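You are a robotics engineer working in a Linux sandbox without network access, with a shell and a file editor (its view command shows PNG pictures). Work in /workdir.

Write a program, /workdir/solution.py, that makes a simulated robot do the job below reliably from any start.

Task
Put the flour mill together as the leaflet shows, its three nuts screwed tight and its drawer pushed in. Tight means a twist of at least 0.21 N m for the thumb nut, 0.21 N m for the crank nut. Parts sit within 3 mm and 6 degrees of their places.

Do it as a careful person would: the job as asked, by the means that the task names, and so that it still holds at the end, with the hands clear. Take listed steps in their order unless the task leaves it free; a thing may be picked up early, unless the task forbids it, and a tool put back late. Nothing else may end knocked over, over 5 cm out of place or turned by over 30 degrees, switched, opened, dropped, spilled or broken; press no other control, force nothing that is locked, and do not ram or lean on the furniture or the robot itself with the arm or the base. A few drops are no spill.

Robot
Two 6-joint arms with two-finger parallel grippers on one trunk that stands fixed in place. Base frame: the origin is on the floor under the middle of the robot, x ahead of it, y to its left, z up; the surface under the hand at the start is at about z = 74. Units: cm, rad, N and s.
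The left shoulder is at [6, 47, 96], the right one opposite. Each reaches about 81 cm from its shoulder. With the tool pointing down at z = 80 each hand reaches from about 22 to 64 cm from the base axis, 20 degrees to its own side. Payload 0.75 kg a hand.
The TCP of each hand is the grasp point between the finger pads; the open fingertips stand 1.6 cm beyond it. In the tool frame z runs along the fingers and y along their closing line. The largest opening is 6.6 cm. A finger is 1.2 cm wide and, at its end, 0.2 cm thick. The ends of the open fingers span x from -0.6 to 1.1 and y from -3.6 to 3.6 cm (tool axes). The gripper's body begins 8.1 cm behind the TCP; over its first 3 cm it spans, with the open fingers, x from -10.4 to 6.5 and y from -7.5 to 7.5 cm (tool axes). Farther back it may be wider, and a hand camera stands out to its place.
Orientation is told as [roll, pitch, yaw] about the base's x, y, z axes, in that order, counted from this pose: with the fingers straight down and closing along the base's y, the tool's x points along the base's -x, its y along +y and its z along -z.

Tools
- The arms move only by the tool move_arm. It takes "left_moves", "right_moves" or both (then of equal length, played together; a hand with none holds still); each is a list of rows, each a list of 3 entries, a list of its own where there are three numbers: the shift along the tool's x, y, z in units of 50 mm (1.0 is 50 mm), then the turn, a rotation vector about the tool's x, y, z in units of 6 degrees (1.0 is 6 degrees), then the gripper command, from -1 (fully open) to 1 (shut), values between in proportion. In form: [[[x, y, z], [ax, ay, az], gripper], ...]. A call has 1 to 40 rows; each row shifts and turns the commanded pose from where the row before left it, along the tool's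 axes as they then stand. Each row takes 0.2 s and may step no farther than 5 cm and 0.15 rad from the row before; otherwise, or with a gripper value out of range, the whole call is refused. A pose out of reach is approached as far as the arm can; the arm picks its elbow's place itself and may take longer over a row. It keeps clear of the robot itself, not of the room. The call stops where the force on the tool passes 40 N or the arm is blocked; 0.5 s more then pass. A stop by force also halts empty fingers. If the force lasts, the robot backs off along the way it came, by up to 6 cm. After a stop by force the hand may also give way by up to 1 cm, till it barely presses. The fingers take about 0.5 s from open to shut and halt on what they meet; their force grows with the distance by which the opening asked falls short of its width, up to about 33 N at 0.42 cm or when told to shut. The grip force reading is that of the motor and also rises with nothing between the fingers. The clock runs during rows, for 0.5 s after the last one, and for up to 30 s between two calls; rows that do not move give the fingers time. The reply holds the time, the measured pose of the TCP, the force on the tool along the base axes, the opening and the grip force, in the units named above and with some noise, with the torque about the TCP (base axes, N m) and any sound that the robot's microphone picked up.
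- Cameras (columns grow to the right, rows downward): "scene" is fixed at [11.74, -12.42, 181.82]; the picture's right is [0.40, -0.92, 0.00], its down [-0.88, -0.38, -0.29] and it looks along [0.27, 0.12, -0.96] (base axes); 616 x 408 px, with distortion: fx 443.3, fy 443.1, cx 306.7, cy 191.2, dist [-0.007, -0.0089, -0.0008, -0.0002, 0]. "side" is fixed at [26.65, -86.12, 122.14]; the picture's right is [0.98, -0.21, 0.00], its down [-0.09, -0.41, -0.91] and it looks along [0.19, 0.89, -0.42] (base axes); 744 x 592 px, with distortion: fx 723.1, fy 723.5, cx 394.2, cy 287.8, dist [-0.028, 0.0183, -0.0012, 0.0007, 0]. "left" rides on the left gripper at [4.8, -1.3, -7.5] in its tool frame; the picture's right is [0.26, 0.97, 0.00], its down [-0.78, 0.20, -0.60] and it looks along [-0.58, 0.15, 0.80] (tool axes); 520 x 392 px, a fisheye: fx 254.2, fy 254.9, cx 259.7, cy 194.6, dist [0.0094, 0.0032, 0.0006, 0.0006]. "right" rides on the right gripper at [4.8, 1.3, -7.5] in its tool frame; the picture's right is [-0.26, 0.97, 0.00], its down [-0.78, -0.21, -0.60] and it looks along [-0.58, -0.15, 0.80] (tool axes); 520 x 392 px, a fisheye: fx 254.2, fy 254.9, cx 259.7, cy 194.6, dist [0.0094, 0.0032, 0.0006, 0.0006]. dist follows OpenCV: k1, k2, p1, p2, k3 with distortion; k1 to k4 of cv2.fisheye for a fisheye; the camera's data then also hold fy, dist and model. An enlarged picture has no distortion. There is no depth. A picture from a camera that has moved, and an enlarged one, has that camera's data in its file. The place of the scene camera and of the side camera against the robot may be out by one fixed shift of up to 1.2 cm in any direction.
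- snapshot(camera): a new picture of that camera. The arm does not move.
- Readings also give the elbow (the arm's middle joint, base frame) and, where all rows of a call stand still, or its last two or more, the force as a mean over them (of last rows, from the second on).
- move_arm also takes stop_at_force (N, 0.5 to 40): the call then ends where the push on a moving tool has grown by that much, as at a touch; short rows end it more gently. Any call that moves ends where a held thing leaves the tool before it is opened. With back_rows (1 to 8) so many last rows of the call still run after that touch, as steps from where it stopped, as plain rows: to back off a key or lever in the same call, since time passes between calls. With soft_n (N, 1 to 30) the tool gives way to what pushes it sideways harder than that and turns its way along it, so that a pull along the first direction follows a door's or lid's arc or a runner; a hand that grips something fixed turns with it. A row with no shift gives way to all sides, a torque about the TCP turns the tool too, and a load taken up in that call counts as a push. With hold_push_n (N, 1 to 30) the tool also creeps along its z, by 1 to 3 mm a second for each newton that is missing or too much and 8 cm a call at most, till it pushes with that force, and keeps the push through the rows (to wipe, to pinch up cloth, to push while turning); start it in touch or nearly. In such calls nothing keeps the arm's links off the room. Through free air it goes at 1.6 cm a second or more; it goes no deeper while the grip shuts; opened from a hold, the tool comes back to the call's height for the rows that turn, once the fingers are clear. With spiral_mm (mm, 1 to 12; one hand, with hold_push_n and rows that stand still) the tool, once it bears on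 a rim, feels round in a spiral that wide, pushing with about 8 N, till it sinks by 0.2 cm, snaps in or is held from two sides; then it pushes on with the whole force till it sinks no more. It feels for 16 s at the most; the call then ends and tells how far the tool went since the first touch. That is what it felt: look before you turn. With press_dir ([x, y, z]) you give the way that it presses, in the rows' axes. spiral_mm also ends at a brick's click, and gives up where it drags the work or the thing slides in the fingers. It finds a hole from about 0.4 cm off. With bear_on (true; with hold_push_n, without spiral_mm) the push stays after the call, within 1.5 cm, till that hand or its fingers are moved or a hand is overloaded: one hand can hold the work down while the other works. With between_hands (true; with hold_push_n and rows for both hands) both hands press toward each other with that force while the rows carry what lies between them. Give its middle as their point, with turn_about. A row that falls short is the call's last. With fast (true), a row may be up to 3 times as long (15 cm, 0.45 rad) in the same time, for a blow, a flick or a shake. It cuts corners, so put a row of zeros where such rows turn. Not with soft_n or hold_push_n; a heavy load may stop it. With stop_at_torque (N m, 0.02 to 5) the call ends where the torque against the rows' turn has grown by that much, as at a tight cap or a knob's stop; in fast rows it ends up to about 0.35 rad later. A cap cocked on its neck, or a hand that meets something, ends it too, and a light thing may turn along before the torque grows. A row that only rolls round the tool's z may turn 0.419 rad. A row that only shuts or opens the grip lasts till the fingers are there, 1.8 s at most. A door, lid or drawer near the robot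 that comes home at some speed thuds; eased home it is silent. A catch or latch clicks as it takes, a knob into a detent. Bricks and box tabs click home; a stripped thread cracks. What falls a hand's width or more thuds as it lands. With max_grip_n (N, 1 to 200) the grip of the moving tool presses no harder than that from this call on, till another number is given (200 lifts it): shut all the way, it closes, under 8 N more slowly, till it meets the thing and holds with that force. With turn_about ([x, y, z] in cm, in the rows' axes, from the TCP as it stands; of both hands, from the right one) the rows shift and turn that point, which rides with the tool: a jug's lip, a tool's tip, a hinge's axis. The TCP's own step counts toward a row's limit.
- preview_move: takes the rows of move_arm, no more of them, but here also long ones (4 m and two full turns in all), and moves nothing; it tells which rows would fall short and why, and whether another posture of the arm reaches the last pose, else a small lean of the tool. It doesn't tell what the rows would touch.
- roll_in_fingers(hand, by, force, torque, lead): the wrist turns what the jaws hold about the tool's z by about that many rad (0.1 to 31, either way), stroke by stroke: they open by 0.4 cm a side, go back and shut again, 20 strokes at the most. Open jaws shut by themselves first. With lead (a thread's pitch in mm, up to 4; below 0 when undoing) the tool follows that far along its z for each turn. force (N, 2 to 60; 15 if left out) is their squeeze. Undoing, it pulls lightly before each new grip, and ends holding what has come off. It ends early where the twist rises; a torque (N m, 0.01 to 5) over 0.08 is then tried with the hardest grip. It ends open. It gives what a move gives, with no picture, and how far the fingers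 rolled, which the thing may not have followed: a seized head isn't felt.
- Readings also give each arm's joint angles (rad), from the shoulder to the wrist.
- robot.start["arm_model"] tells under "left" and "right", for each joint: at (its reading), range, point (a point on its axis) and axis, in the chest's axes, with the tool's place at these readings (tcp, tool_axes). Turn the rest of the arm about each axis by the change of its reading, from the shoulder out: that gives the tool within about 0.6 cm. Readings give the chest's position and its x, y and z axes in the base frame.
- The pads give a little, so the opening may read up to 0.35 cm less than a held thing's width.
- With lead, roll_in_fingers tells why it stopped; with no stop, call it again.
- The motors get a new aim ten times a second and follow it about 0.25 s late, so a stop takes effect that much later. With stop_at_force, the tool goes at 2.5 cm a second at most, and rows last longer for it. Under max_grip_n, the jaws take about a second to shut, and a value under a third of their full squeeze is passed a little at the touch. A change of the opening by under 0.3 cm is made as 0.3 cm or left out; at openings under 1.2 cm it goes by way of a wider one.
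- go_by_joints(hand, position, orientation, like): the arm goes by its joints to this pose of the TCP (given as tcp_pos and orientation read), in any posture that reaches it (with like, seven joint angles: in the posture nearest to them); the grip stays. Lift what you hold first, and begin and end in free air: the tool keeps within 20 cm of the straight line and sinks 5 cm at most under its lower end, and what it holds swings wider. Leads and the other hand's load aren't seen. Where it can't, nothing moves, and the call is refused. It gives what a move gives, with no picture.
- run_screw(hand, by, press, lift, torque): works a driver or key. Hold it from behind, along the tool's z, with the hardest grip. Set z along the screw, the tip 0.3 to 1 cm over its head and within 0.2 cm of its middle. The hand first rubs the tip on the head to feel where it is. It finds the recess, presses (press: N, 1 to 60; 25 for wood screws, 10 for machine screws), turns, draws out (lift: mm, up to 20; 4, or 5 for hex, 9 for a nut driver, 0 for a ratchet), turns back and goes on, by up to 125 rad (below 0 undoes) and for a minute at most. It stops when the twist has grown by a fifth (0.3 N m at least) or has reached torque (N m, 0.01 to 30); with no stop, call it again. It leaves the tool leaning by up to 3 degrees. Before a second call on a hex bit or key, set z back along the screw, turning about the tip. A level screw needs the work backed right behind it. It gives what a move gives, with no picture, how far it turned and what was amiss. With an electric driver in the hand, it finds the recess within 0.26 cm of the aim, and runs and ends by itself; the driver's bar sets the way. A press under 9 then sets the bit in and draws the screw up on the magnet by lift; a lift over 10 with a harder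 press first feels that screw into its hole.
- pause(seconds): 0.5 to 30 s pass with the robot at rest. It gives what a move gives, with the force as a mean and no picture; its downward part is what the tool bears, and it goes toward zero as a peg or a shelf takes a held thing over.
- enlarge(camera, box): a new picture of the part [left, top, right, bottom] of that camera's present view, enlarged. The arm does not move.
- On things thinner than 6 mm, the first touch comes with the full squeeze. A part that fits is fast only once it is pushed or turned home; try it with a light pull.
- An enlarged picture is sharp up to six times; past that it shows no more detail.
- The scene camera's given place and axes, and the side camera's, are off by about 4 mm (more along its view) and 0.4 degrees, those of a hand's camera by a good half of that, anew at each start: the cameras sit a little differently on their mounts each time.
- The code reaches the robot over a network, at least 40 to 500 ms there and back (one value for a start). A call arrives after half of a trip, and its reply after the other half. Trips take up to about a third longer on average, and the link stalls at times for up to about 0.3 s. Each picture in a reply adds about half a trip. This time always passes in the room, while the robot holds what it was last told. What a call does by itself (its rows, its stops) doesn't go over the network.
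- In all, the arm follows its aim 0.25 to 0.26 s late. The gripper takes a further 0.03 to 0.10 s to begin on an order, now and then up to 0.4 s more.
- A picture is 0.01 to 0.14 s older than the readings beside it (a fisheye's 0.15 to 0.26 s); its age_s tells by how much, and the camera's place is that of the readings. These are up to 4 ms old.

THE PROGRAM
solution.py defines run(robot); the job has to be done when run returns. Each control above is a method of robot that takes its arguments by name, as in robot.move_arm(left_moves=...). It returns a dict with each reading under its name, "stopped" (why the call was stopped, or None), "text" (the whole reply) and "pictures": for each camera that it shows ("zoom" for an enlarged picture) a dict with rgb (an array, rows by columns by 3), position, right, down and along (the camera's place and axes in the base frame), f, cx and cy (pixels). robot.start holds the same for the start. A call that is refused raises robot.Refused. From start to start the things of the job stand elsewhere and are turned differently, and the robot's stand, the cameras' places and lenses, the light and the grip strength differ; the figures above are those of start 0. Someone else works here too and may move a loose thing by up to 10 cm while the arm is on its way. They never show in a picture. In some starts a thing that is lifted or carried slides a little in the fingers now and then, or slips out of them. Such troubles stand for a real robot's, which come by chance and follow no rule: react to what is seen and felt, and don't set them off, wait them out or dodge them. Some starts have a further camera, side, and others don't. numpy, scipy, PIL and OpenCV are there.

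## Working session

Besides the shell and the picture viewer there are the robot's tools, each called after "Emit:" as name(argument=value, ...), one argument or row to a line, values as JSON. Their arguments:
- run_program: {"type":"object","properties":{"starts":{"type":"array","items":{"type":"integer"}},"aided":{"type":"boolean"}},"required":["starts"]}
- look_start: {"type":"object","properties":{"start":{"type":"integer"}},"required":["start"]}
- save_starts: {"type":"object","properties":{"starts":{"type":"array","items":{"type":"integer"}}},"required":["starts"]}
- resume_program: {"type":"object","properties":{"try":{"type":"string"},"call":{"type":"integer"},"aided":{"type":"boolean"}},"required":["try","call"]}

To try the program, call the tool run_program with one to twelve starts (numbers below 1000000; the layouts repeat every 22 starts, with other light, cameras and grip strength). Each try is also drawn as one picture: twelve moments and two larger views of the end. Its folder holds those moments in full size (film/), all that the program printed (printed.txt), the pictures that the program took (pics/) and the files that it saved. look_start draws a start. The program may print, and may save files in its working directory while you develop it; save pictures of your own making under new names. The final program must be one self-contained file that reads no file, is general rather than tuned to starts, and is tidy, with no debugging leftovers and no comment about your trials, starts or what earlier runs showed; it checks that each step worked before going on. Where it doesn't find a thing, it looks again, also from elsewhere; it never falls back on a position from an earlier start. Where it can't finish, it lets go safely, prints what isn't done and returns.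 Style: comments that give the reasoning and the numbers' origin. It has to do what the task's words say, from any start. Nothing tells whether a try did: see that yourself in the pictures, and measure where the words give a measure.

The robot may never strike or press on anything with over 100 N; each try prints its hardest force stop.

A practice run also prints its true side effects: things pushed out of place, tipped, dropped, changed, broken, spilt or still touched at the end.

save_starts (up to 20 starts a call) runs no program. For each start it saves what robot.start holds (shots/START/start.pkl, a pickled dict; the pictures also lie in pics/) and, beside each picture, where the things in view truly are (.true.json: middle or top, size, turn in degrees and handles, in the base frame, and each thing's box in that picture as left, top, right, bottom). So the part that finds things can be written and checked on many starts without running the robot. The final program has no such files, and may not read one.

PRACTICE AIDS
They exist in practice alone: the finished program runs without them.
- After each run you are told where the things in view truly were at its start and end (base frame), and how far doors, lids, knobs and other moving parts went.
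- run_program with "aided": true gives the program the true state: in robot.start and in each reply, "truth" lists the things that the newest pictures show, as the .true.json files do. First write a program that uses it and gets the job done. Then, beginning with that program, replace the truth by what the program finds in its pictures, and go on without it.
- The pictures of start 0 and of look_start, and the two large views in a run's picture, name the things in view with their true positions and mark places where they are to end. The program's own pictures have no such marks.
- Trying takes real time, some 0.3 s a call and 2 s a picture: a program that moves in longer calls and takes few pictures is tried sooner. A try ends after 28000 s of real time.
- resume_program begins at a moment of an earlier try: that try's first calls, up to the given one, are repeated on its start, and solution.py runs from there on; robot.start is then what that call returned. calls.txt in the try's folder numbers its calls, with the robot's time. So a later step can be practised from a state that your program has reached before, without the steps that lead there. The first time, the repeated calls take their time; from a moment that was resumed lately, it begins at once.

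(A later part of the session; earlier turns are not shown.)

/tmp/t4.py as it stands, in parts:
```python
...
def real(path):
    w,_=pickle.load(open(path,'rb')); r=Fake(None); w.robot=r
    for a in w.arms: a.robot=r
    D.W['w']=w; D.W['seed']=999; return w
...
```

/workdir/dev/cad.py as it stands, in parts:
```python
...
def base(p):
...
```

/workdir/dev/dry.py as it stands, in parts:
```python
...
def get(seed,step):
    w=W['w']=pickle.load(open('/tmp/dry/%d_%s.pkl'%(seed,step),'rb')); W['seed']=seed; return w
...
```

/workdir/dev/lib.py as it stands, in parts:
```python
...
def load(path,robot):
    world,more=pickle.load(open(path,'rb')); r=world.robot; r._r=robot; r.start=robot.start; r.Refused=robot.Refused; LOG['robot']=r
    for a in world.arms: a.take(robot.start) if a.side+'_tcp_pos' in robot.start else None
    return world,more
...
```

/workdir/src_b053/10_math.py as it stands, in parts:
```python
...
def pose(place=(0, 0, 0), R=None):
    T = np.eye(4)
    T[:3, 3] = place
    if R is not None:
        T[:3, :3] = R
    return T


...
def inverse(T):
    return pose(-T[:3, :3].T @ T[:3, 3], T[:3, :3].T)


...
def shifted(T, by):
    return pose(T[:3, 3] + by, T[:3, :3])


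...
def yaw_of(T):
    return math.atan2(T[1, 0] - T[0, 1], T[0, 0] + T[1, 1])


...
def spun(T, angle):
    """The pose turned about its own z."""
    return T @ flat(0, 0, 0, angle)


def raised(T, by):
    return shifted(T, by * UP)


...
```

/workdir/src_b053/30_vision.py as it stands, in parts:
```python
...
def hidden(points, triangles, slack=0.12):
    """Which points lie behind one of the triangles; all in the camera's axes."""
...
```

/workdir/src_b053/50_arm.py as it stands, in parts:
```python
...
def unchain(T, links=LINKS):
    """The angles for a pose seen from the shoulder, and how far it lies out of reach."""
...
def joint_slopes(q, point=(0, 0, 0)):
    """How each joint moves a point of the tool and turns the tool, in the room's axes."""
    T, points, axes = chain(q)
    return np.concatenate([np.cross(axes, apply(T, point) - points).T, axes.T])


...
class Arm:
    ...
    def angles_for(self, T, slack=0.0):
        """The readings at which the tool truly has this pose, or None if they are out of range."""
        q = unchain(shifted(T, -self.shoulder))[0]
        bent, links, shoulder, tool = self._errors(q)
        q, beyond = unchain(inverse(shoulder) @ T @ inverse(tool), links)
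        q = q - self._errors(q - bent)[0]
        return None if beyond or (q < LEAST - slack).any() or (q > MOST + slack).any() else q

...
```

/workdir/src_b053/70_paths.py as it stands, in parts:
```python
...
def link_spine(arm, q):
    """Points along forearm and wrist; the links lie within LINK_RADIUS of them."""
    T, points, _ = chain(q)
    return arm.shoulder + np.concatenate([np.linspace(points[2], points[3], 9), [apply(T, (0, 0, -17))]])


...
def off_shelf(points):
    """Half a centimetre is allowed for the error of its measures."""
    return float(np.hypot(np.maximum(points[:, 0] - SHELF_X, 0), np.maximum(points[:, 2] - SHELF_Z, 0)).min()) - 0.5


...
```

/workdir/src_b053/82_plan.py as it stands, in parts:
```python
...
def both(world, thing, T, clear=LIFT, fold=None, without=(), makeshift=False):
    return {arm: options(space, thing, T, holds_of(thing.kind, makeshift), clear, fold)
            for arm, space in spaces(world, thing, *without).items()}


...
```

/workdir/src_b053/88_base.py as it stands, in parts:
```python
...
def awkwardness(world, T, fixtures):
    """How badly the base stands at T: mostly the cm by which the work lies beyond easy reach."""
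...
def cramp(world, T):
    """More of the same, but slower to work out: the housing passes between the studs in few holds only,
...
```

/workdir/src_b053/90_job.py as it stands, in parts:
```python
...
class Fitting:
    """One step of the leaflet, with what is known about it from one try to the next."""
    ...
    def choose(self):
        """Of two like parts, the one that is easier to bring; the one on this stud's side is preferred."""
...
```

View /workdir/runs/053_start103/film.png

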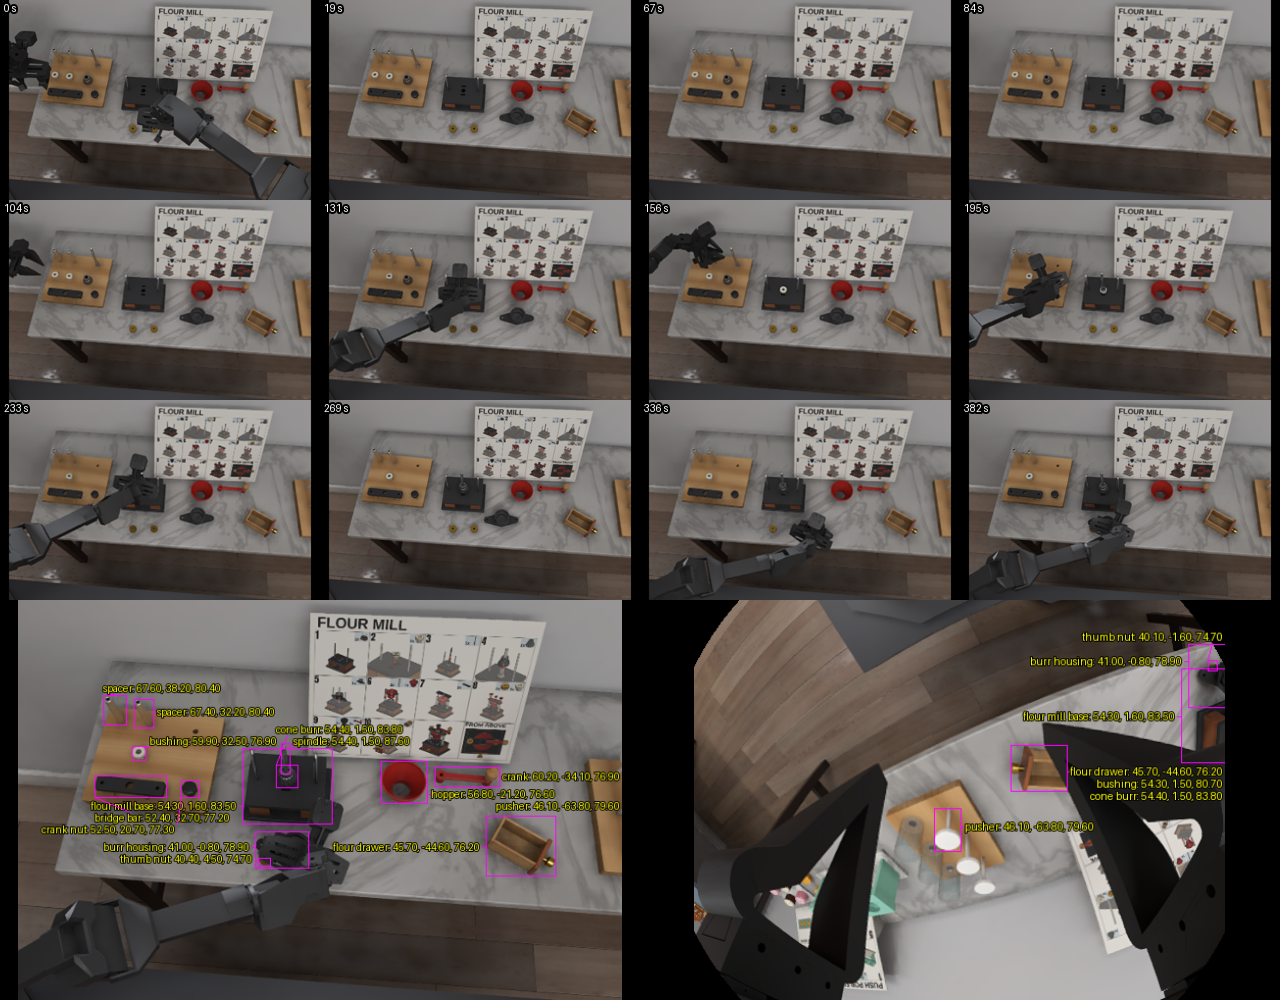

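```bash
cd /workdir; head -3 runs/053_start103/calls.txt | cut -c1-300; sed -n '222,262p' runs/053_start103/calls.txt | cut -c1-260; grep -v '   fit' runs/053_start103/log.txt | grep '!! the left' | cut -c150-700 | head -3; ls runs/053_start103 runs/053_start103/state
```

```text
1 0.8 s go_by_joints
2 3.5 s move_arm
3 4.5 s move_arm
222 327.0 s move_arm
223 328.1 s pause
224 329.2 s pause
225 329.2 s snapshot
226 329.7 s enlarge
227 331.4 s move_arm
228 332.5 s pause
229 332.6 s enlarge
230 334.2 s move_arm
231 335.2 s move_arm
232 336.1 s move_arm
233 337.3 s move_arm
234 338.3 s move_arm
235 339.6 s move_arm
236 341.4 s move_arm
237 342.5 s pause
238 342.7 s snapshot
239 344.8 s move_arm
240 345.6 s go_by_joints
241 346.6 s move_arm
242 347.7 s pause
243 347.8 s snapshot
244 350.0 s move_arm
245 350.9 s go_by_joints
246 351.9 s move_arm
247 353.0 s pause
248 353.1 s snapshot
249 355.2 s move_arm
250 356.1 s go_by_joints
251 357.1 s move_arm
252 358.2 s pause
253 358.3 s snapshot
254 360.4 s move_arm
255 361.2 s go_by_joints
256 362.2 s move_arm
257 363.3 s pause
258 363.6 s snapshot
259 365.3 s move_arm
260 366.1 s go_by_joints
261 367.1 s move_arm
262 368.2 s pause
 commanded pose is now the measured one call 240 clock 345.6
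 commanded pose is now the measured one call 245 clock 350.9
 commanded pose is now the measured one call 250 clock 356.1
runs/053_start103:
calls.txt
film
film.png
log.txt
ov
pics
printed.txt
solution.py
state

runs/053_start103/state:
0050_lower_bushing.pkl
0085_spindle.pkl
0117_cone_burr.pkl
0166_burr_housing.pkl
```

```bash
cd /workdir; cat /tmp/t4.py; grep -v '   fit' runs/053_start103/log.txt | grep '!! the left' | head -2; ls runs/053_start103/pics | tail -30; python3 - <<'EOF'
import json,glob
import sys; sys.path.insert(0,'/workdir/dev')
from lib import *
for f in sorted(glob.glob('/workdir/runs/053_start103/pics/*left*.json'))[-12:]:
    d=json.load(open(f)); print(f[-20:],d.keys() if 0 else '',d.get('position'),d.get('along'))
EOF
```

```text
import sys; sys.path.insert(0,'/workdir/dev')
from dry import *
import dry as D
def real(path):
    w,_=pickle.load(open(path,'rb')); r=Fake(None); w.robot=r
    for a in w.arms: a.robot=r
    D.W['w']=w; D.W['seed']=999; return w
if __name__=='__main__':
    w=real('runs/052_start88/state/0206_first_spacer.pkl')
    f=Fitting(w,STEPS[4]); f.thing=f.choose()
    arm,turn=fetch(w,f.thing,*f.course,f.fold); way=f.way_for(arm,turn)
    goal=way.hand_at(11.44+2.5); space=Space(w,arm); load=apply(arm.held.local,arm.held.cloud)
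    print(arm.q, arm.need(goal), goal[:3,3], way.is_open(0,13.94))
    for T in (arm.pose,goal):
        print([(l,round(r,2)) for l,p,r in ways_out(arm,space,T,arm.gap,load)])
    try: route(w,arm,goal); print('ok')
    except Trouble as e: print(e)
!! the left arm was stopped: stopped in row 5 (left hand): the force on the tool passed its limit at 40 N (the readings are from after the stop); the commanded pose is now the measured one call 240 clock 345.6
!! the left arm was stopped: stopped in row 5 (left hand): the force on the tool passed its limit at 40 N (the readings are from after the stop); the commanded pose is now the measured one call 245 clock 350.9
237_right.json
237_right.png
238_right.json
238_right.png
247_zoom.json
247_zoom.png
248_zoom.json
248_zoom.png
255_left.json
255_left.png
256_zoom.json
256_zoom.png
259_zoom.json
259_zoom.png
269_left.json
269_left.png
274_left.json
274_left.png
279_left.json
279_left.png
285_left.json
285_left.png
290_left.json
290_left.png
295_left.json
295_left.png
300_left.json
300_left.png
306_left.json
306_left.png
3/pics/128_left.json  [44.92, 2.18, 94.2] [0.9782, -0.1186, -0.1701]
3/pics/143_left.json  [48.22, 17.3, 87.13] [0.8034, 0.5633, -0.1928]
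3/pics/157_left.json  [45.34, 1.68, 104.29] [0.9784, -0.0605, -0.1974]
3/pics/255_left.json  [28.13, -8.78, 83.75] [0.9576, -0.2727, -0.0927]
3/pics/269_left.json  [31.93, -9.96, 80.26] [0.9612, -0.246, -0.1247]
3/pics/274_left.json  [31.8, -9.15, 81.01] [0.9641, -0.2008, -0.1741]
3/pics/279_left.json  [32.49, -7.79, 81.96] [0.965, -0.1417, -0.221]
3/pics/285_left.json  [34.51, -6.08, 83.02] [0.9676, -0.0639, -0.2444]
3/pics/290_left.json  [35.91, -5.09, 84.89] [0.9668, 0.0019, -0.2554]
3/pics/295_left.json  [34.84, -4.54, 83.68] [0.96, 0.0288, -0.2785]
3/pics/300_left.json  [35.82, -3.52, 84.39] [0.953, 0.0739, -0.2941]
3/pics/306_left.json  [35.14, -3.18, 84.12] [0.9468, 0.0983, -0.3063]
```

```bash
cd /workdir; export OMP_NUM_THREADS=1; cat > /tmp/t7.py <<'EOF'
import sys,json,glob; sys.path.insert(0,'/tmp')
from t4 import *
def poses(run,w,side,lo,hi):
    arm=w.arms[side=='right']; cam=w.cameras[side]
    for f in sorted(glob.glob(f'/workdir/runs/{run}/pics/*.json'),key=lambda f:int(os.path.basename(f).split('_')[0])):
        n=int(os.path.basename(f).split('_')[0])
        if not lo<=n<=hi or 'true' in f: continue
        d=json.load(open(f))
        if not f.endswith(side+'.json'): continue
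        T=pose(d['position'],np.array([d['right'],d['down'],d['along']]).T)@inverse(cam.told)
        q=unchain(shifted(T,-arm.shoulder))[0]; sp=link_spine(arm,q)
        print(n,T[:3,3],q,'shelf %.1f'%(off_shelf(sp)-LINK_RADIUS),'elbow',sp[0],'wrist',sp[8], 'sv',np.linalg.svd(joint_slopes(q)/np.r_[30,30,30,1,1,1][:,None])[1][-1:].round(3))
if __name__=='__main__':
    w=real('runs/053_start103/state/0166_burr_housing.pkl')
    poses('053_start103',w,'left',250,310)
EOF
python3 /tmp/t7.py; grep -n "SHELF" src/40_shapes.py
```

```text
255 [ 36.66 -11.32  82.38] [-1.26  1.15  0.87  0.98  0.74 -1.45] shelf 7.5 elbow [ 14.6   20.49 108.59] wrist [22.94 -5.2  95.53] sv [0.23]
269 [ 40.49 -12.24  78.6 ] [-1.2   1.35  0.58  0.85  0.8  -1.25] shelf 7.7 elbow [ 16.76  19.17 102.74] wrist [26.91 -7.06 92.29] sv [0.17]
274 [ 40.37 -10.99  78.9 ] [-1.2   1.34  0.56  0.78  0.89 -1.19] shelf 8.6 elbow [ 16.82  19.27 103.05] wrist [27.14 -7.18 93.38] sv [0.18]
279 [41.05 -9.07 79.43] [-1.18  1.33  0.54  0.73  0.99 -1.11] shelf 10.1 elbow [ 17.29  19.53 103.31] wrist [28.2  -7.02 94.59] sv [0.17]
285 [43.08 -6.63 80.29] [-1.14  1.32  0.51  0.7   1.08 -1.06] shelf 12.2 elbow [ 18.35  20.03 103.45] wrist [30.43 -6.33 95.74] sv [0.16]
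290 [44.46 -5.04 82.06] [-1.12  1.32  0.45  0.68  1.18 -1.02] shelf 13.9 elbow [ 19.05  20.38 103.51] wrist [32.   -6.04 97.63] sv [0.15]
295 [43.32 -4.23 80.65] [-1.13  1.32  0.49  0.68  1.2  -1.03] shelf 13.1 elbow [ 18.73  20.24 103.57] wrist [31.26 -6.07 96.46] sv [0.16]
300 [44.23 -2.79 81.22] [-1.1   1.32  0.47  0.66  1.25 -1.01] shelf 14.0 elbow [ 19.34  20.58 103.71] wrist [32.54 -5.56 97.18] sv [0.15]
306 [43.48 -2.22 80.85] [-1.11  1.31  0.49  0.66  1.29 -1.01] shelf 13.7 elbow [ 19.13  20.49 103.76] wrist [32.09 -5.68 96.89] sv [0.16]
150:SHELF_X, SHELF_Z = 18.3, 83.4
151:SHELF = Mesh().hull(block((0, SHELF_X), (-60, 60), (SHELF_Z - 3, SHELF_Z)))
```

```bash
cd /workdir; grep -v '   fit' runs/053_start107/log.txt | cut -c1-150 | grep -v "guess" | sed -n '1,200p' | grep -v '^      sink\|^      over\|^  gate\|redness' | head -120; grep 'fit \(39[0-9]\|4[0-2][0-9]\) ' runs/053_start107/log.txt | cut -c1-120 | grep housing
```

```text
  front 36.0 fence -42.5 -52.013530132290214
base move 9.8 2.8 [ 52.14   8.31 -14.54] [49.54  6.7   5.39] ['crank']
  aside crank [45.54 -8.54] -45 0
  take crank right (0,30 toll 0.0) -0.33 0 0
   drag 4 0.18 0.58 [19.6, -3.5, -2.5]
   drag 5 0.55 0.58 [20.4, -2.9, -3.5]
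   drag 6 0.69 0.58 [18.2, 3.3, -1.2]
   drag 8 0.35 0.6 [13.5, 9.2, -0.3]
   drag 9 -1.51 0.24 [13.9, 5.3, -0.5]
!! the base does not slide call 99 clock 173.8
      truth: flour mill base [51.7, 10.3, 83.5] yaw -53.0 tilt 0
      truth: crank [48.0, -12.5, 76.9] yaw -45.0 tilt 0
base move 7.2 1.6 [49.76  7.1  -6.51] ['thumb nut']
  aside thumb nut [43. 30.] 0 0
  take thumb nut left (0,35 toll 0.0) -1.05 270 90
   drag 4 1.04 0.58 [16.7, 0.3, -2.4]
   drag 7 0.73 0.59 [6.3, 12.3, 7.9]
   drag 9 -2.12 0.59 [1.0, 14.1, 6.8]
   drag 6 -0.55 0.33 [-0.8, 14.3, 4.0]
   drag 5 1.12 0.23 [0.0, 14.9, 4.8]
!! the base does not slide call 171 clock 274.8
      truth: flour mill base [48.8, 8.7, 83.5] yaw -31.0 tilt 0
      truth: thumb nut [42.4, 29.8, 74.7] yaw -104.0 tilt 0
base move 3.2 1.0 [ 47.53   8.66 -18.18] []
   drag 4 -0.02 0.58 [19.2, 18.0, -5.0]
   drag 4 0.04 0.58 [4.9, 3.0, 0.3]
      truth: flour mill base [47.1, 8.0, 83.5] yaw -20.0 tilt 0
##### lower bushing clock 335.2 cpu 75
== saved 233 lower_bushing clock 335.2
  take bushing left (0,35 toll 0.0) -0.92 150 270
   seat [-0.03  0.05  0.16] [ 0.25  0.27 -0.29]
   check lower bushing 0.07 -0.03 0.03 0.4 -90
      truth: bushing [47.2, 8.0, 80.7] yaw 98.0 tilt 0
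##### spindle clock 395.3 cpu 78
== saved 265 spindle clock 395.3
  take spindle left (30,42 toll 0.0) -0.52 90 270
   seat [0.05 0.05 0.06] [ 0.1   0.59 -0.26]
   check spindle 0.09 -0.07 0.07 0.5 -110
      truth: spindle [47.1, 7.9, 87.6] yaw 140.0 tilt 0
##### cone burr clock 448.9 cpu 84
== saved 300 cone_burr clock 448.9
  take burr left (-150,35 toll 0.0) -1.31 180 180
   seat [0.03 0.02 0.07] [-0.24 -0.07  0.1 ]
   check cone burr 0.04 0.03 0.06 0.3 71
      truth: cone burr [47.2, 7.9, 83.8] yaw -129.0 tilt 0
##### burr housing clock 510.3 cpu 88
== saved 346 burr_housing clock 510.3
  aside housing [ 43. -21.] 68 0
  take housing right (30,42 toll 0.0) -0.72 0 180
  take housing right (-90,42 toll 0.0) -2.65 0 180
!! the housing has slid in the fingers call 401 clock 630.9
      truth: burr housing [47.1, 7.9, 96.2] yaw 160.0 tilt 0
      truth: flour mill leaflet [74.9, -12.0, 87.3] yaw -90.0 tilt 0
burr housing: the housing has slid in the fingers; trying again
burr housing: a pose is out of the right arm's reach; trying again
burr housing: a pose is out of the right arm's reach; trying again
burr housing: a pose is out of the right arm's reach; trying again
burr housing: a pose is out of the right arm's reach; trying again
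burr housing: a pose is out of the right arm's reach; trying again
burr housing: a pose is out of the right arm's reach; trying again
Stopped: a pose is out of the right arm's reach. Not done: burr housing, first spacer, second spacer, hopper, bridge, upper bushing, first thumb nut, 
!! the right arm was stopped: stopped in row 3 (right hand): the force on the tool passed its limit at 40 N (the readings are from after the stop); th
      truth: burr housing [46.7, 7.1, 95.3] yaw 157.0 tilt 18
calls 427 clock 657.1 cpu 118
   fit 396 housing   ri f 254 sup 0.69 odd 1.3 n  624 d [-0.3  1.6  0.4  0.3  0.1  0.1] 0.04s
   fit 400 housing   ri f 254 sup 0.48 odd 3.0 n  615 d [-0.1 -0.7 -0.2 -0.5 -0.1  0.2] 0.03s
   fit 400 housing   ri f 254 sup 0.57 odd 1.7 n  614 d [-0.3 -1.7 -0.7 -1.5 -0.1  0.1] 0.04s
   fit 400 housing   ri f 254 sup 0.69 odd 3.3 n  619 d [-0.3 -2.7 -1.5 -4.2  0.1 -0.1] 0.05s
   fit 404 housing   ri f 254 sup 0.69 odd 0.4 n  626 d [-0.  -0.1 -0.  -0.   0.   0. ] 0.04s
   fit 407 housing   ri f 254 sup 0.70 odd 0.2 n  628 d [-0. -0. -0. -0. -0.  0.] 0.03s
   fit 410 housing   ri f 254 sup 0.69 odd 0.1 n  628 d [-0. -0. -0. -0. -0.  0.] 0.03s
   fit 413 housing   ri f 254 sup 0.70 odd 0.1 n  628 d [-0. -0. -0. -0.  0. -0.] 0.03s
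   fit 416 housing   ri f 254 sup 0.70 odd 0.1 n  628 d [-0. -0. -0. -0.  0.  0.] 0.03s
   fit 419 housing   ri f 254 sup 0.70 odd 0.1 n  628 d [-0. -0. -0. -0. -0.  0.] 0.03s
   fit 422 housing   ri f 254 sup 0.70 odd 0.1 n  628 d [-0. -0. -0. -0. -0.  0.] 0.03s
   fit 425 housing   ri f 254 sup 0.70 odd 0.1 n  627 d [-0. -0. -0. -0. -0.  0.] 0.03s
```

View /workdir/runs/053_start107/film.png

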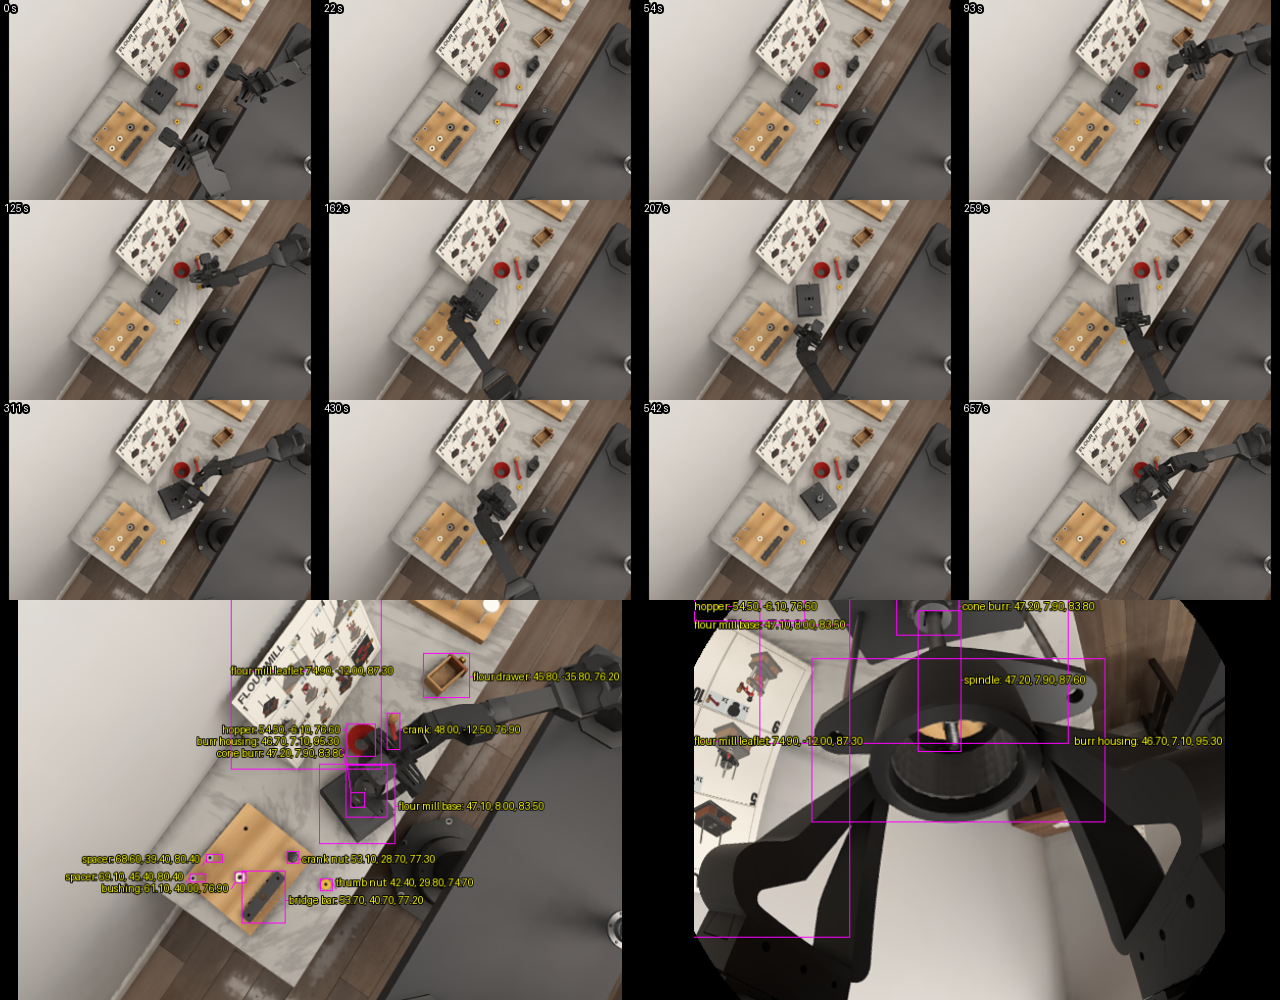

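```bash
cd /workdir; export OMP_NUM_THREADS=1; cat > /tmp/t8.py <<'EOF'
import sys; sys.path.insert(0,'/tmp')
from t7 import *
w=real('runs/053_start107/state/0346_burr_housing.pkl')
poses('053_start107',w,'right',440,470)
f=Fitting(w,STEPS[3]); th=f.choose(); print(w.base.pose[:3,3],yaw_of(w.base.pose)/DEG)
print(w.arms[1].hidden.round(3))
o=both(w,th,*f.course,f.fold); print(o.values())
T,clear=f.course
for h,(e,turn) in o[w.arms[1]].items():
    hand=spun(T,turn)@h.hand
    print(h,[w.arms[1].angles_for(raised(hand,z)) for z in (0,7,14.7)])
print(awkwardness(w,w.base.pose,[]),cramp(w,w.base.pose))
EOF
python3 /tmp/t8.py;  grep -v '   fit' runs/053_start100/log.txt | sed -n '/##### crank clock/,$p' | cut -c1-150 | grep -v '^      sink\|^      over\|^  gate\|redness' | head -40
```

```text
440 [47.62  8.16 98.14] [ 0.86  1.12  0.31  0.26  1.08 -0.42] shelf 21.9 elbow [ 23.98 -26.2  109.4 ] wrist [ 43.41  -3.73 113.62] sv [0.1]
441 [47.62  8.16 98.14] [ 0.86  1.12  0.31  0.26  1.08 -0.42] shelf 21.9 elbow [ 23.98 -26.2  109.4 ] wrist [ 43.41  -3.73 113.62] sv [0.1]
445 [47.36  7.71 98.08] [ 0.86  1.19  0.16  0.24  1.22 -0.4 ] shelf 20.2 elbow [ 24.52 -25.52 107.46] wrist [ 43.6   -3.39 114.25] sv [0.05]
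448 [47.36  7.72 98.07] [ 0.86  1.19  0.16  0.24  1.22 -0.4 ] shelf 20.1 elbow [ 24.52 -25.52 107.44] wrist [ 43.6   -3.38 114.24] sv [0.05]
451 [47.36  7.74 98.06] [ 0.86  1.19  0.15  0.24  1.22 -0.4 ] shelf 20.1 elbow [ 24.52 -25.5  107.41] wrist [ 43.6   -3.37 114.23] sv [0.05]
455 [47.36  7.75 98.03] [ 0.86  1.19  0.15  0.24  1.22 -0.4 ] shelf 20.1 elbow [ 24.53 -25.5  107.39] wrist [ 43.6   -3.36 114.2 ] sv [0.05]
458 [47.36  7.71 98.  ] [ 0.86  1.19  0.16  0.24  1.21 -0.4 ] shelf 20.2 elbow [ 24.51 -25.53 107.48] wrist [ 43.61  -3.39 114.18] sv [0.06]
461 [47.36  7.72 97.97] [ 0.86  1.19  0.16  0.24  1.21 -0.4 ] shelf 20.1 elbow [ 24.52 -25.52 107.45] wrist [ 43.62  -3.37 114.15] sv [0.05]
464 [47.36  7.72 97.95] [ 0.86  1.19  0.16  0.24  1.21 -0.4 ] shelf 20.1 elbow [ 24.52 -25.52 107.44] wrist [ 43.62  -3.37 114.13] sv [0.05]
467 [47.38  7.74 97.91] [ 0.86  1.19  0.15  0.24  1.22 -0.4 ] shelf 20.0 elbow [ 24.57 -25.46 107.27] wrist [ 43.64  -3.34 114.1 ] sv [0.05]
[47.71  8.32 74.  ] -19.94651096498099
[ 0.   -0.   -0.    0.01 -0.02  0.01  0.   -0.   -0.    0.16 -0.01  0.24 -0.09 -0.07  0.   -0.    0.    0.    0.04  0.    0.   -0.    0.   -0.    0.   -0.   -0.   -0.    0.  ]
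dict_values([{(90,42 toll 0.0): (np.float64(-1.4129918323857142), 3.141592653589793), (90,48 toll 0.3): (np.float64(-1.4447562608201912), 3.141592653589793), (-90,42 toll 0.0): (np.float64(-1.4129918323857142), 0.0), (-90,48 toll 0.3): (np.float64(-1.4447562608201912), 0.0)}, {(90,42 toll 0.0): (np.float64(-2.2900959745002147), 0.0), (90,48 toll 0.3): (np.float64(-2.061540465936835), 0.0), (-90,42 toll 0.0): (np.float64(-2.2900959745002143), 3.141592653589793), (-90,48 toll 0.3): (np.float64(-2.061540465936832), 3.141592653589793)}])
(90,42 toll 0.0) [array([ 0.85,  1.13,  0.75,  0.42,  0.63, -0.64]), array([ 0.85,  1.05,  0.66,  0.34,  0.79, -0.54]), array([ 0.85,  1.05,  0.42,  0.28,  1.03, -0.44])]
(90,48 toll 0.3) [array([ 0.84,  1.09,  0.88,  0.65,  0.48, -0.87]), array([ 0.84,  1.  ,  0.82,  0.5 ,  0.61, -0.7 ]), array([ 0.84,  0.95,  0.65,  0.38,  0.81, -0.55])]
(-90,42 toll 0.0) [array([ 0.85,  1.13,  0.75,  0.42,  0.63, -0.64]), array([ 0.85,  1.05,  0.66,  0.34,  0.79, -0.54]), array([ 0.85,  1.05,  0.42,  0.28,  1.03, -0.44])]
(-90,48 toll 0.3) [array([ 0.84,  1.09,  0.88,  0.65,  0.48, -0.87]), array([ 0.84,  1.  ,  0.82,  0.5 ,  0.61, -0.7 ]), array([ 0.84,  0.95,  0.65,  0.38,  0.81, -0.55])]
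0.0 0.0
##### crank clock 1886.6 cpu 170
== saved 1237 crank clock 1886.6
  aside crank [40.    7.89] -90 0
  take crank right (180,22 toll 0.3) -1.12 0 0
  take crank left (0,42 toll 0.4) -1.98 0 180
   seat [0.07 0.06 0.  ] [-0.39 -0.49  0.14]
   check crank -0.04 -0.06 0.14 3.6 29
      truth: crank [58.9, 2.3, 95.1] yaw -32.0 tilt 4
##### crank nut clock 1979.0 cpu 177
== saved 1304 crank_nut clock 1979.0
  take crank nut left (22,35 toll 0.0) -0.65 315 0
   seat [-0.04  0.07  0.71] [ 0.02 -0.17  0.12]
   check crank nut 0.07 0.12 0.7 0.4 0
!! the crank cannot be turned to its place call 1336 clock 2021.9
      truth: crank nut [54.7, 4.9, 96.3] yaw 164.0 tilt 1
crank nut: the crank cannot be turned to its place; trying again
!! the crank cannot be turned to its place call 1336 clock 2021.9
crank nut: the crank cannot be turned to its place; trying again
!! the crank cannot be turned to its place call 1336 clock 2021.9
crank nut: the crank cannot be turned to its place; trying again
!! the crank cannot be turned to its place call 1336 clock 2021.9
crank nut: the crank cannot be turned to its place; trying again
!! the crank cannot be turned to its place call 1336 clock 2021.9
crank nut: the crank cannot be turned to its place; trying again
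!! the crank cannot be turned to its place call 1336 clock 2021.9
crank nut: the crank cannot be turned to its place; trying again
!! the crank cannot be turned to its place call 1336 clock 2021.9
crank nut: the crank cannot be turned to its place; trying again
!! the crank cannot be turned to its place call 1336 clock 2021.9
Stopped: the crank cannot be turned to its place. Not done: crank nut, drawer.
calls 1337 clock 2040.8 cpu 192
```

```bash
cd /workdir; for s in 89 92 104; do echo == $s; sed -n '/##### drawer/,$p' runs/053_start$s/log.txt | grep -v 'fit [0-9]* \(leaflet\|board\|spindle\|crank\)' | cut -c1-130 | head -48; done
```

```text
== 89
##### drawer clock 2212.1 cpu 156
== saved 1277 drawer clock 2212.1
  take drawer right (90,35 toll 0.0) -1.71 0 0
   fit 1281 drawer    ri f 254 sup 0.51 odd 5.7 n  643 d [-1.5  3.2 -0.3 -0.  -0.5  0.1] 0.03s
   fit 1281 drawer    ri f 254 sup 0.55 odd 2.0 n  642 d [-1.9  4.1 -0.2  0.3 -0.  -0. ] 0.05s
   fit 1282 drawer    ri f 499 sup 0.56 odd 3.7 n  850 d [-0.1  0.2  0.5  0.3 -0.1  0.1] 0.04s
   fit 1285 drawer    ri f 372 sup 0.57 odd 2.0 n  827 d [-0.3  0.6 -0.2  0.2 -0.  -0. ] 0.09s
   fit 1294 drawer    ri f 254 sup 0.52 odd 1.1 n  778 d [-0.  -1.3  0.1  0.2 -0.1  0. ] 0.07s
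   fit 1297 mill      ri f 254 sup 0.56 odd 1.7 n  454 d [-0.3 -1.  -0.4  0.1  0.1  0. ] 0.12s
   fit 1298 drawer    ri f 309 sup 0.56 odd 1.4 n  819 d [-0.2  0.   0.2  0.2  0.1  0. ] 0.10s
   fit 1298 mill      ri f 309 sup 0.70 odd 1.7 n  391 d [-0.1  0.8  0.1  0.1  0.  -0.1] 0.06s
  gate 9.5
   fit 1301 drawer    ri f 308 sup 0.56 odd 0.3 n  817 d [-0.  0.  0.  0.  0.  0.] 0.08s
   fit 1301 mill      ri f 308 sup 0.71 odd 1.1 n  379 d [-0.2  0.4  0.1  0.1  0.  -0. ] 0.07s
      over [ 0.07  0.04 10.26] [ 0.15 -0.26 -0.29]
      over [-0.07  0.14  9.93] [ 0.46 -0.1  -0.79]
      sink 9.93 -> 9.63 push 0 [-0.14  0.08  9.59] [ 0.7  -0.12 -1.37] [0.4, 4.4, 0.9]
      sink 9.59 -> 9.29 push 0 [-0.05  0.01  9.25] [ 0.11  0.25 -0.37] [-2.5, -10.1, 1.2]
      sink 9.25 -> 7.75 push 0 [-0.56 -0.23  8.87] [-0.36  0.97 -0.1 ] [-8.4, -13.7, 2.2]
      sink 8.87 -> 7.37 push 2 [-0.64 -0.3   8.82] [-0.09  1.85  0.66] [-15.4, -18.0, 3.6]
      sink 8.82 -> 7.32 push 3 [-0.65 -0.27  8.72] [0.5  2.03 1.15] [-17.1, -14.7, 4.3]
      sink 8.72 -> 7.22 push 4 [-0.72 -0.02  8.32] [1.52 3.06 1.6 ] [-14.3, -0.8, -5.3]
      sink 8.32 -> 6.82 push 6 [-0.67  0.4   7.12] [3.28 4.73 2.68] [-16.6, -13.0, 0.8]
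      sink 7.12 -> 5.62 push 6 [-0.73  0.59  5.73] [3.69 4.84 2.58] [-16.7, -10.0, 1.9]
      sink 5.73 -> 4.30 push 3 [-1.18  0.17  5.79] [1.15 3.55 1.49] [-17.9, -18.0, 4.3]
!! the drawer is forced off its way call 1312 clock 2267.1
      truth: flour drawer [36.2, 4.6, 77.5] yaw -81.0 tilt 2
drawer: the drawer is forced off its way; trying again
   fit 1315 drawer    ri f 254 sup 0.12 odd 1.0 n  593 d [ 0.  -0.   0.   0.   0.1 -0. ] 0.05s
   fit 1315 drawer    ri f 254 sup 0.25 odd 2.9 n  595 d [ 2.3 -4.8 -5.6 -5.9 -1.6 -3.9] 0.07s
   fit 1319 mill      ri f 254 sup 0.55 odd 0.6 n  451 d [-0.3  0.1 -0.2  0.   0.   0. ] 0.11s
   fit 1320 drawer    ri f 308 sup 0.14 odd 3.2 n  812 d [ 0.5 -0.1 -0.1 -0.1  0.3 -0.6] 0.09s
   fit 1320 drawer    ri f 308 sup 0.21 odd 7.1 n  776 d [ 2.  -4.6 -5.9 -6.2 -1.2 -1.5] 0.08s
   fit 1320 drawer    ri f 308 sup 0.36 odd 7.6 n  485 d [ 2.  31.5 20.4 -4.6 -0.9 -6.4] 0.08s
!! the drawer is not seen in the hand call 1320 clock 2276.9
      truth: flour drawer [31.5, 2.9, 77.2] yaw -85.0 tilt 1
drawer: the drawer is not seen in the hand; trying again
   fit 1323 drawer    ri f 254 sup 0.15 odd 3.2 n  766 d [ 0.5 -0.2 -0.1  0.2  0.6 -0. ] 0.05s
   fit 1323 drawer    ri f 254 sup 0.20 odd 3.5 n  648 d [ 2.4  4.7 -7.4 -8.6 -1.4  0.1] 0.07s
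   fit 1326 mill      ri f 254 sup 0.57 odd 0.3 n  444 d [-0.  0.  0.  0.  0. -0.] 0.12s
   fit 1327 drawer    ri f 308 sup 0.14 odd 2.7 n  813 d [ 0.8 -0.   0.2 -0.1  0.   0.1] 0.08s
   fit 1327 drawer    ri f 308 sup 0.23 odd 7.0 n  778 d [-0.6 -4.7 -5.8 -6.4 -0.   2.9] 0.06s
   fit 1327 drawer    ri f 308 sup 0.27 odd 8.4 n  501 d [-0.4 35.3 21.8 -0.8  2.1  9.4] 0.07s
!! the drawer is not seen in the hand call 1327 clock 2285.4
      truth: flour drawer [31.5, 3.3, 77.4] yaw -85.0 tilt 1
drawer: the drawer is not seen in the hand; trying again
   fit 1330 drawer    ri f 254 sup 0.15 odd 3.5 n  766 d [ 0.8 -0.2 -0.   0.4  0.5  0.6] 0.09s
   fit 1330 drawer    ri f 254 sup 0.20 odd 4.4 n  668 d [  2.2 -11.8  -0.6  -9.6   1.6   1.2] 0.08s
== 92
##### drawer clock 1853.5 cpu 119
== saved 1191 drawer clock 1853.5
  aside drawer [39.99 -8.99] -135 0
  take drawer right (90,35 toll 0.0) -0.69 0 0
   fit 1195 drawer    ri f 254 sup 0.62 odd 3.5 n  647 d [ 1.5  2.9 -0.6  0.2 -0.1  0. ] 0.03s
   fit 1196 drawer    ri f 484 sup 0.54 odd 1.9 n  838 d [-0.1  0.3  0.   0.2 -0.1  0.1] 0.04s
   fit 1196 drawer    ri f 484 sup 0.61 odd 0.7 n  840 d [-0.1  0.8  0.1 -0.  -0.   0. ] 0.08s
   fit 1199 drawer    ri f 399 sup 0.55 odd 1.3 n  831 d [ 0.  -0.   0.2  0.1 -0.   0. ] 0.08s
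   fit 1206 drawer    ri f 254 sup 0.61 odd 1.8 n  777 d [ 1.4  1.6  0.4 -0.   0.2 -0.3] 0.06s
   fit 1209 mill      ri f 254 sup 0.51 odd 2.6 n  227 d [-0.2  0.8  1.1 -0.2  0.1 -0. ] 0.05s
   fit 1210 drawer    ri f 300 sup 0.57 odd 1.1 n  803 d [ 0.   0.1 -0.   0.1 -0.1 -0. ] 0.04s
   fit 1210 drawer    ri f 300 sup 0.61 odd 0.5 n  803 d [ 0.2  0.3 -0.2  0.3 -0.5 -0.1] 0.06s
      sink 0.82 -> 0.52 push 0 [0.07 0.1  0.54] [ 0.35 -0.36  0.12] [0.9, 0.8, 2.3]
      sink 0.54 -> 0.24 push 0 [-0.   -0.03  0.11] [ 0.11 -0.21 -0.17] [-1.9, -3.8, 2.2]
      sink 0.11 -> -0.19 push 0 [ 0.   -0.   -0.02] [ 0.07 -0.18 -0.15] [-5.1, -9.9, 7.1]
      sink -0.02 -> -0.32 push 0 [ 0.07  0.08 -0.02] [ 0.06 -0.17  0.08] [-6.3, -10.0, 6.3]
   fit 1219 drawer    ri f 445 sup 0.62 odd 0.8 n  833 d [-0.3  0.8 -0.3  0.6 -0.3 -0. ] 0.07s
   fit 1220 drawer    ri f 445 sup 0.56 odd 2.8 n  830 d [-0.1 -0.3 -0.1  0.3 -0.   0. ] 0.09s
  take drawer left (90,30 toll 0.1) -2.24 0 0
   fit 1226 mill      le f 254 sup 0.62 odd 3.6 n  241 d [ 0.7  3.  -1.   0.1 -0.  -0.1] 0.09s
   fit 1226 drawer    le f 254 sup 0.63 odd 2.8 n  672 d [ 1.3 -1.2  0.2  0.   0.   0.1] 0.03s
   fit 1227 drawer    le f 484 sup 0.65 odd 2.7 n  887 d [-0.1  0.1  0.3  0.1 -0.1  0.1] 0.05s
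   fit 1230 drawer    le f 386 sup 0.63 odd 1.7 n  857 d [-0.3 -0.  -0.3  0.1  0.   0. ] 0.08s
   fit 1239 drawer    le f 254 sup 0.62 odd 1.1 n  808 d [-1.2 -0.7  0.   0.2  0.1 -0.1] 0.08s
   fit 1242 mill      le f 254 sup 0.67 odd 2.2 n  426 d [ 1.  -1.4  0.1  0.1  0.  -0. ] 0.10s
   fit 1243 drawer    le f 310 sup 0.65 odd 0.9 n  848 d [-0.1 -0.1  0.2  0.   0.1  0.1] 0.08s
   fit 1243 mill      le f 310 sup 0.78 odd 0.3 n  383 d [-0.  0. -0. -0.  0.  0.] 0.06s
  gate 9.5
      sink 10.60 -> 10.25 push 0 [ 0.04  0.13 10.15] [ 0.03 -0.35 -0.14] [-4.0, 5.5, 1.1]
   fit 1247 drawer    le f 309 sup 0.65 odd 0.2 n  851 d [-0. -0.  0.  0.  0.  0.] 0.08s
   fit 1247 mill      le f 309 sup 0.77 odd 1.4 n  363 d [-0.1  0.3  0.3  0.   0.   0. ] 0.06s
      over [-0.1   0.04  9.59] [ 0.03 -0.24 -0.18]
      sink 9.59 -> 9.29 push 0 [-0.13  0.01  9.35] [ 0.05 -0.24 -0.18] [-4.5, 5.2, 1.2]
      sink 9.35 -> 9.05 push 0 [ 0.01 -0.12  9.17] [ 0.07 -0.35 -0.19] [-4.0, 5.3, 0.6]
      sink 9.17 -> 7.67 push 0 [ 0.03 -0.31  8.97] [-1.02 -0.64 -1.23] [-20.9, 19.7, 12.5]
      sink 8.97 -> 7.47 push 2 [-0.05 -0.34  8.82] [-1.21 -1.13 -1.53] [-23.9, 23.6, 12.3]
      sink 8.82 -> 7.32 push 3 [-0.11 -0.39  8.38] [-0.59 -1.95 -2.  ] [-21.1, 18.9, 9.6]
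      sink 8.38 -> 6.88 push 4 [ 0.11 -0.38  7.64] [-0.04 -3.4  -2.46] [-20.5, 17.6, 5.9]
      sink 7.64 -> 6.14 push 4 [ 0.37 -0.39  7.08] [-0.05 -3.65 -2.65] [-21.7, 17.0, 4.4]
      sink 7.08 -> 5.58 push 4 [ 0.53 -0.42  6.64] [-0.   -4.38 -2.79] [-21.0, 15.6, 4.3]
      sink 6.64 -> 5.14 push 6 [ 0.8  -0.32  5.99] [ 0.53 -4.89 -3.05] [-20.9, 15.2, 2.1]
      sink 5.99 -> 4.49 push 6 [ 0.97 -0.25  5.43] [ 0.38 -5.44 -3.04] [-21.9, 15.1, 1.6]
!! the drawer is forced off its way call 1258 clock 1959.6
      truth: flour mill base [51.8, 4.4, 83.5] yaw -100.0 tilt 0
      truth: flour drawer [42.1, 7.4, 77.7] yaw -118.0 tilt 2
      truth: bushing [51.8, 4.4, 80.7] yaw -46.0 tilt 0
      truth: bushing [51.8, 4.3, 91.4] yaw 98.0 tilt 1
      truth: spindle [51.8, 4.3, 87.7] yaw 166.0 tilt 1
== 104
##### drawer clock 2773.6 cpu 208
== saved 1385 drawer clock 2773.6
  take drawer right (90,30 toll 0.1) -2.1 0 0
   fit 1391 drawer    ri f 254 sup 0.62 odd 1.6 n  668 d [-0.3  0.5 -1.2  0.  -0.  -0. ] 0.06s
   fit 1392 drawer    ri f 494 sup 0.58 odd 2.3 n  872 d [-0.2  0.4 -0.   0.2 -0.   0. ] 0.04s
   fit 1395 drawer    ri f 407 sup 0.56 odd 1.2 n  846 d [-0.3  0.   0.3  0.  -0.   0. ] 0.08s
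   fit 1401 drawer    ri f 254 sup 0.60 odd 2.4 n  800 d [ 1.1  2.3  1.3 -0.1 -0.1 -0. ] 0.07s
   fit 1405 mill      ri f 254 sup 0.66 odd 0.9 n  422 d [ 0.4 -0.6 -0.1  0.1 -0.  -0. ] 0.15s
   fit 1406 drawer    ri f 329 sup 0.63 odd 1.5 n  836 d [-0.   0.1 -0.1  0.4 -0.2 -0.1] 0.09s
   fit 1406 mill      ri f 329 sup 0.77 odd 0.8 n  367 d [ 0.1  0.2  0.1  0.  -0.   0. ] 0.06s
  gate 9.5
      sink 10.57 -> 10.25 push 0 [ 0.14 -0.   10.24] [-0.22 -0.17  0.62] [-0.2, -0.4, -6.0]
   fit 1410 drawer    ri f 330 sup 0.63 odd 0.3 n  837 d [ 0.   0.1 -0.   0.  -0.  -0. ] 0.10s
   fit 1410 mill      ri f 330 sup 0.77 odd 0.6 n  359 d [0.  0.1 0.2 0.  0.  0. ] 0.07s
      over [0.04 0.13 9.81] [-0.1  -0.42  0.14]
      sink 9.81 -> 9.51 push 0 [-0.26  0.19  9.47] [ 0.13 -0.27 -0.8 ] [1.2, 4.1, -0.8]
      sink 9.47 -> 9.17 push 0 [-0.13  0.18  9.18] [ 0.08 -0.47 -0.84] [-1.5, -3.0, 0.5]
      sink 9.18 -> 7.68 push 0 [-0.56  0.09  9.  ] [-0.34  1.25 -0.15] [-9.2, -8.4, 2.8]
      sink 9.00 -> 7.50 push 2 [-0.59  0.01  8.93] [-0.18  1.98  0.22] [-15.0, -10.2, 4.9]
      sink 8.93 -> 7.43 push 3 [-0.78  0.06  8.88] [0.33 2.85 0.33] [-18.2, -7.1, 2.6]
      sink 8.88 -> 7.38 push 4 [-0.78  0.11  8.68] [1.03 4.09 1.08] [-17.5, -5.1, 0.1]
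      sink 8.68 -> 7.18 push 6 [-0.99  0.33  8.13] [1.86 5.2  1.42] [-20.5, -8.8, -0.5]
!! the drawer is forced off its way call 1418 clock 2844.0
      truth: flour mill base [44.7, -11.7, 83.5] yaw -100.0 tilt 0
      truth: flour drawer [34.0, -9.5, 77.9] yaw -91.0 tilt 2
      truth: bushing [44.7, -11.8, 80.7] yaw -114.0 tilt 0
      truth: bushing [44.8, -11.7, 91.4] yaw -25.0 tilt 1
      truth: spindle [44.7, -11.7, 87.7] yaw 169.0 tilt 1
      truth: cone burr [44.7, -11.7, 83.8] yaw -11.0 tilt 1
      truth: burr housing [44.7, -11.7, 83.1] yaw -100.0 tilt 0
      truth: hopper [44.7, -11.7, 87.3] yaw 135.0 tilt 0
      truth: spacer [45.7, -6.2, 86.0] yaw -52.0 tilt 0
      truth: bridge bar [44.8, -11.7, 90.9] yaw -100.0 tilt 0
      truth: crank [45.4, -6.8, 95.3] yaw 83.0 tilt 1
      truth: thumb nut [45.6, -6.2, 92.1] yaw -69.0 tilt 0
      truth: crank nut [44.8, -11.6, 95.7] yaw 123.0 tilt 1
drawer: the drawer is forced off its way; trying again
   fit 1421 drawer    ri f 254 sup 0.21 odd 2.1 n  685 d [ 0.  -0.2  0.  -0.1  0.1 -0.1] 0.05s
   fit 1421 drawer    ri f 254 sup 0.59 odd 1.2 n  707 d [ 0.3 -2.7 -0.4 -3.7 -0.4  0.5] 0.07s
   fit 1425 mill      ri f 254 sup 0.58 odd 3.3 n  450 d [-1.   1.7 -0.2 -0.1 -0.   0. ] 0.11s
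   fit 1425 mill      ri f 254 sup 0.66 odd 1.5 n  456 d [-1.8  3.5 -0.   0.   0.  -3. ] 0.14s
   fit 1426 drawer    ri f 320 sup 0.63 odd 2.0 n  816 d [-0.3 -0.2  0.3 -0.3  0.4  0.1] 0.09s
   fit 1426 mill      ri f 320 sup 0.78 odd 1.3 n  395 d [-0.1  0.4  0.1  0.  -0.   0.2] 0.05s
  gate 9.5
      sink 10.61 -> 10.25 push 0 [ 0.05 -0.   10.15] [0.14 0.13 0.14] [-3.3, -7.0, 1.5]
   fit 1430 drawer    ri f 318 sup 0.61 odd 0.4 n  815 d [-0.  -0.   0.  -0.   0.1  0.1] 0.09s
   fit 1430 mill      ri f 318 sup 0.75 odd 0.4 n  373 d [-0.1 -0.1 -0.1 -0.  -0.  -0. ] 0.06s
      over [0.15 0.02 9.75] [ 0.2  -0.24  0.08]
```

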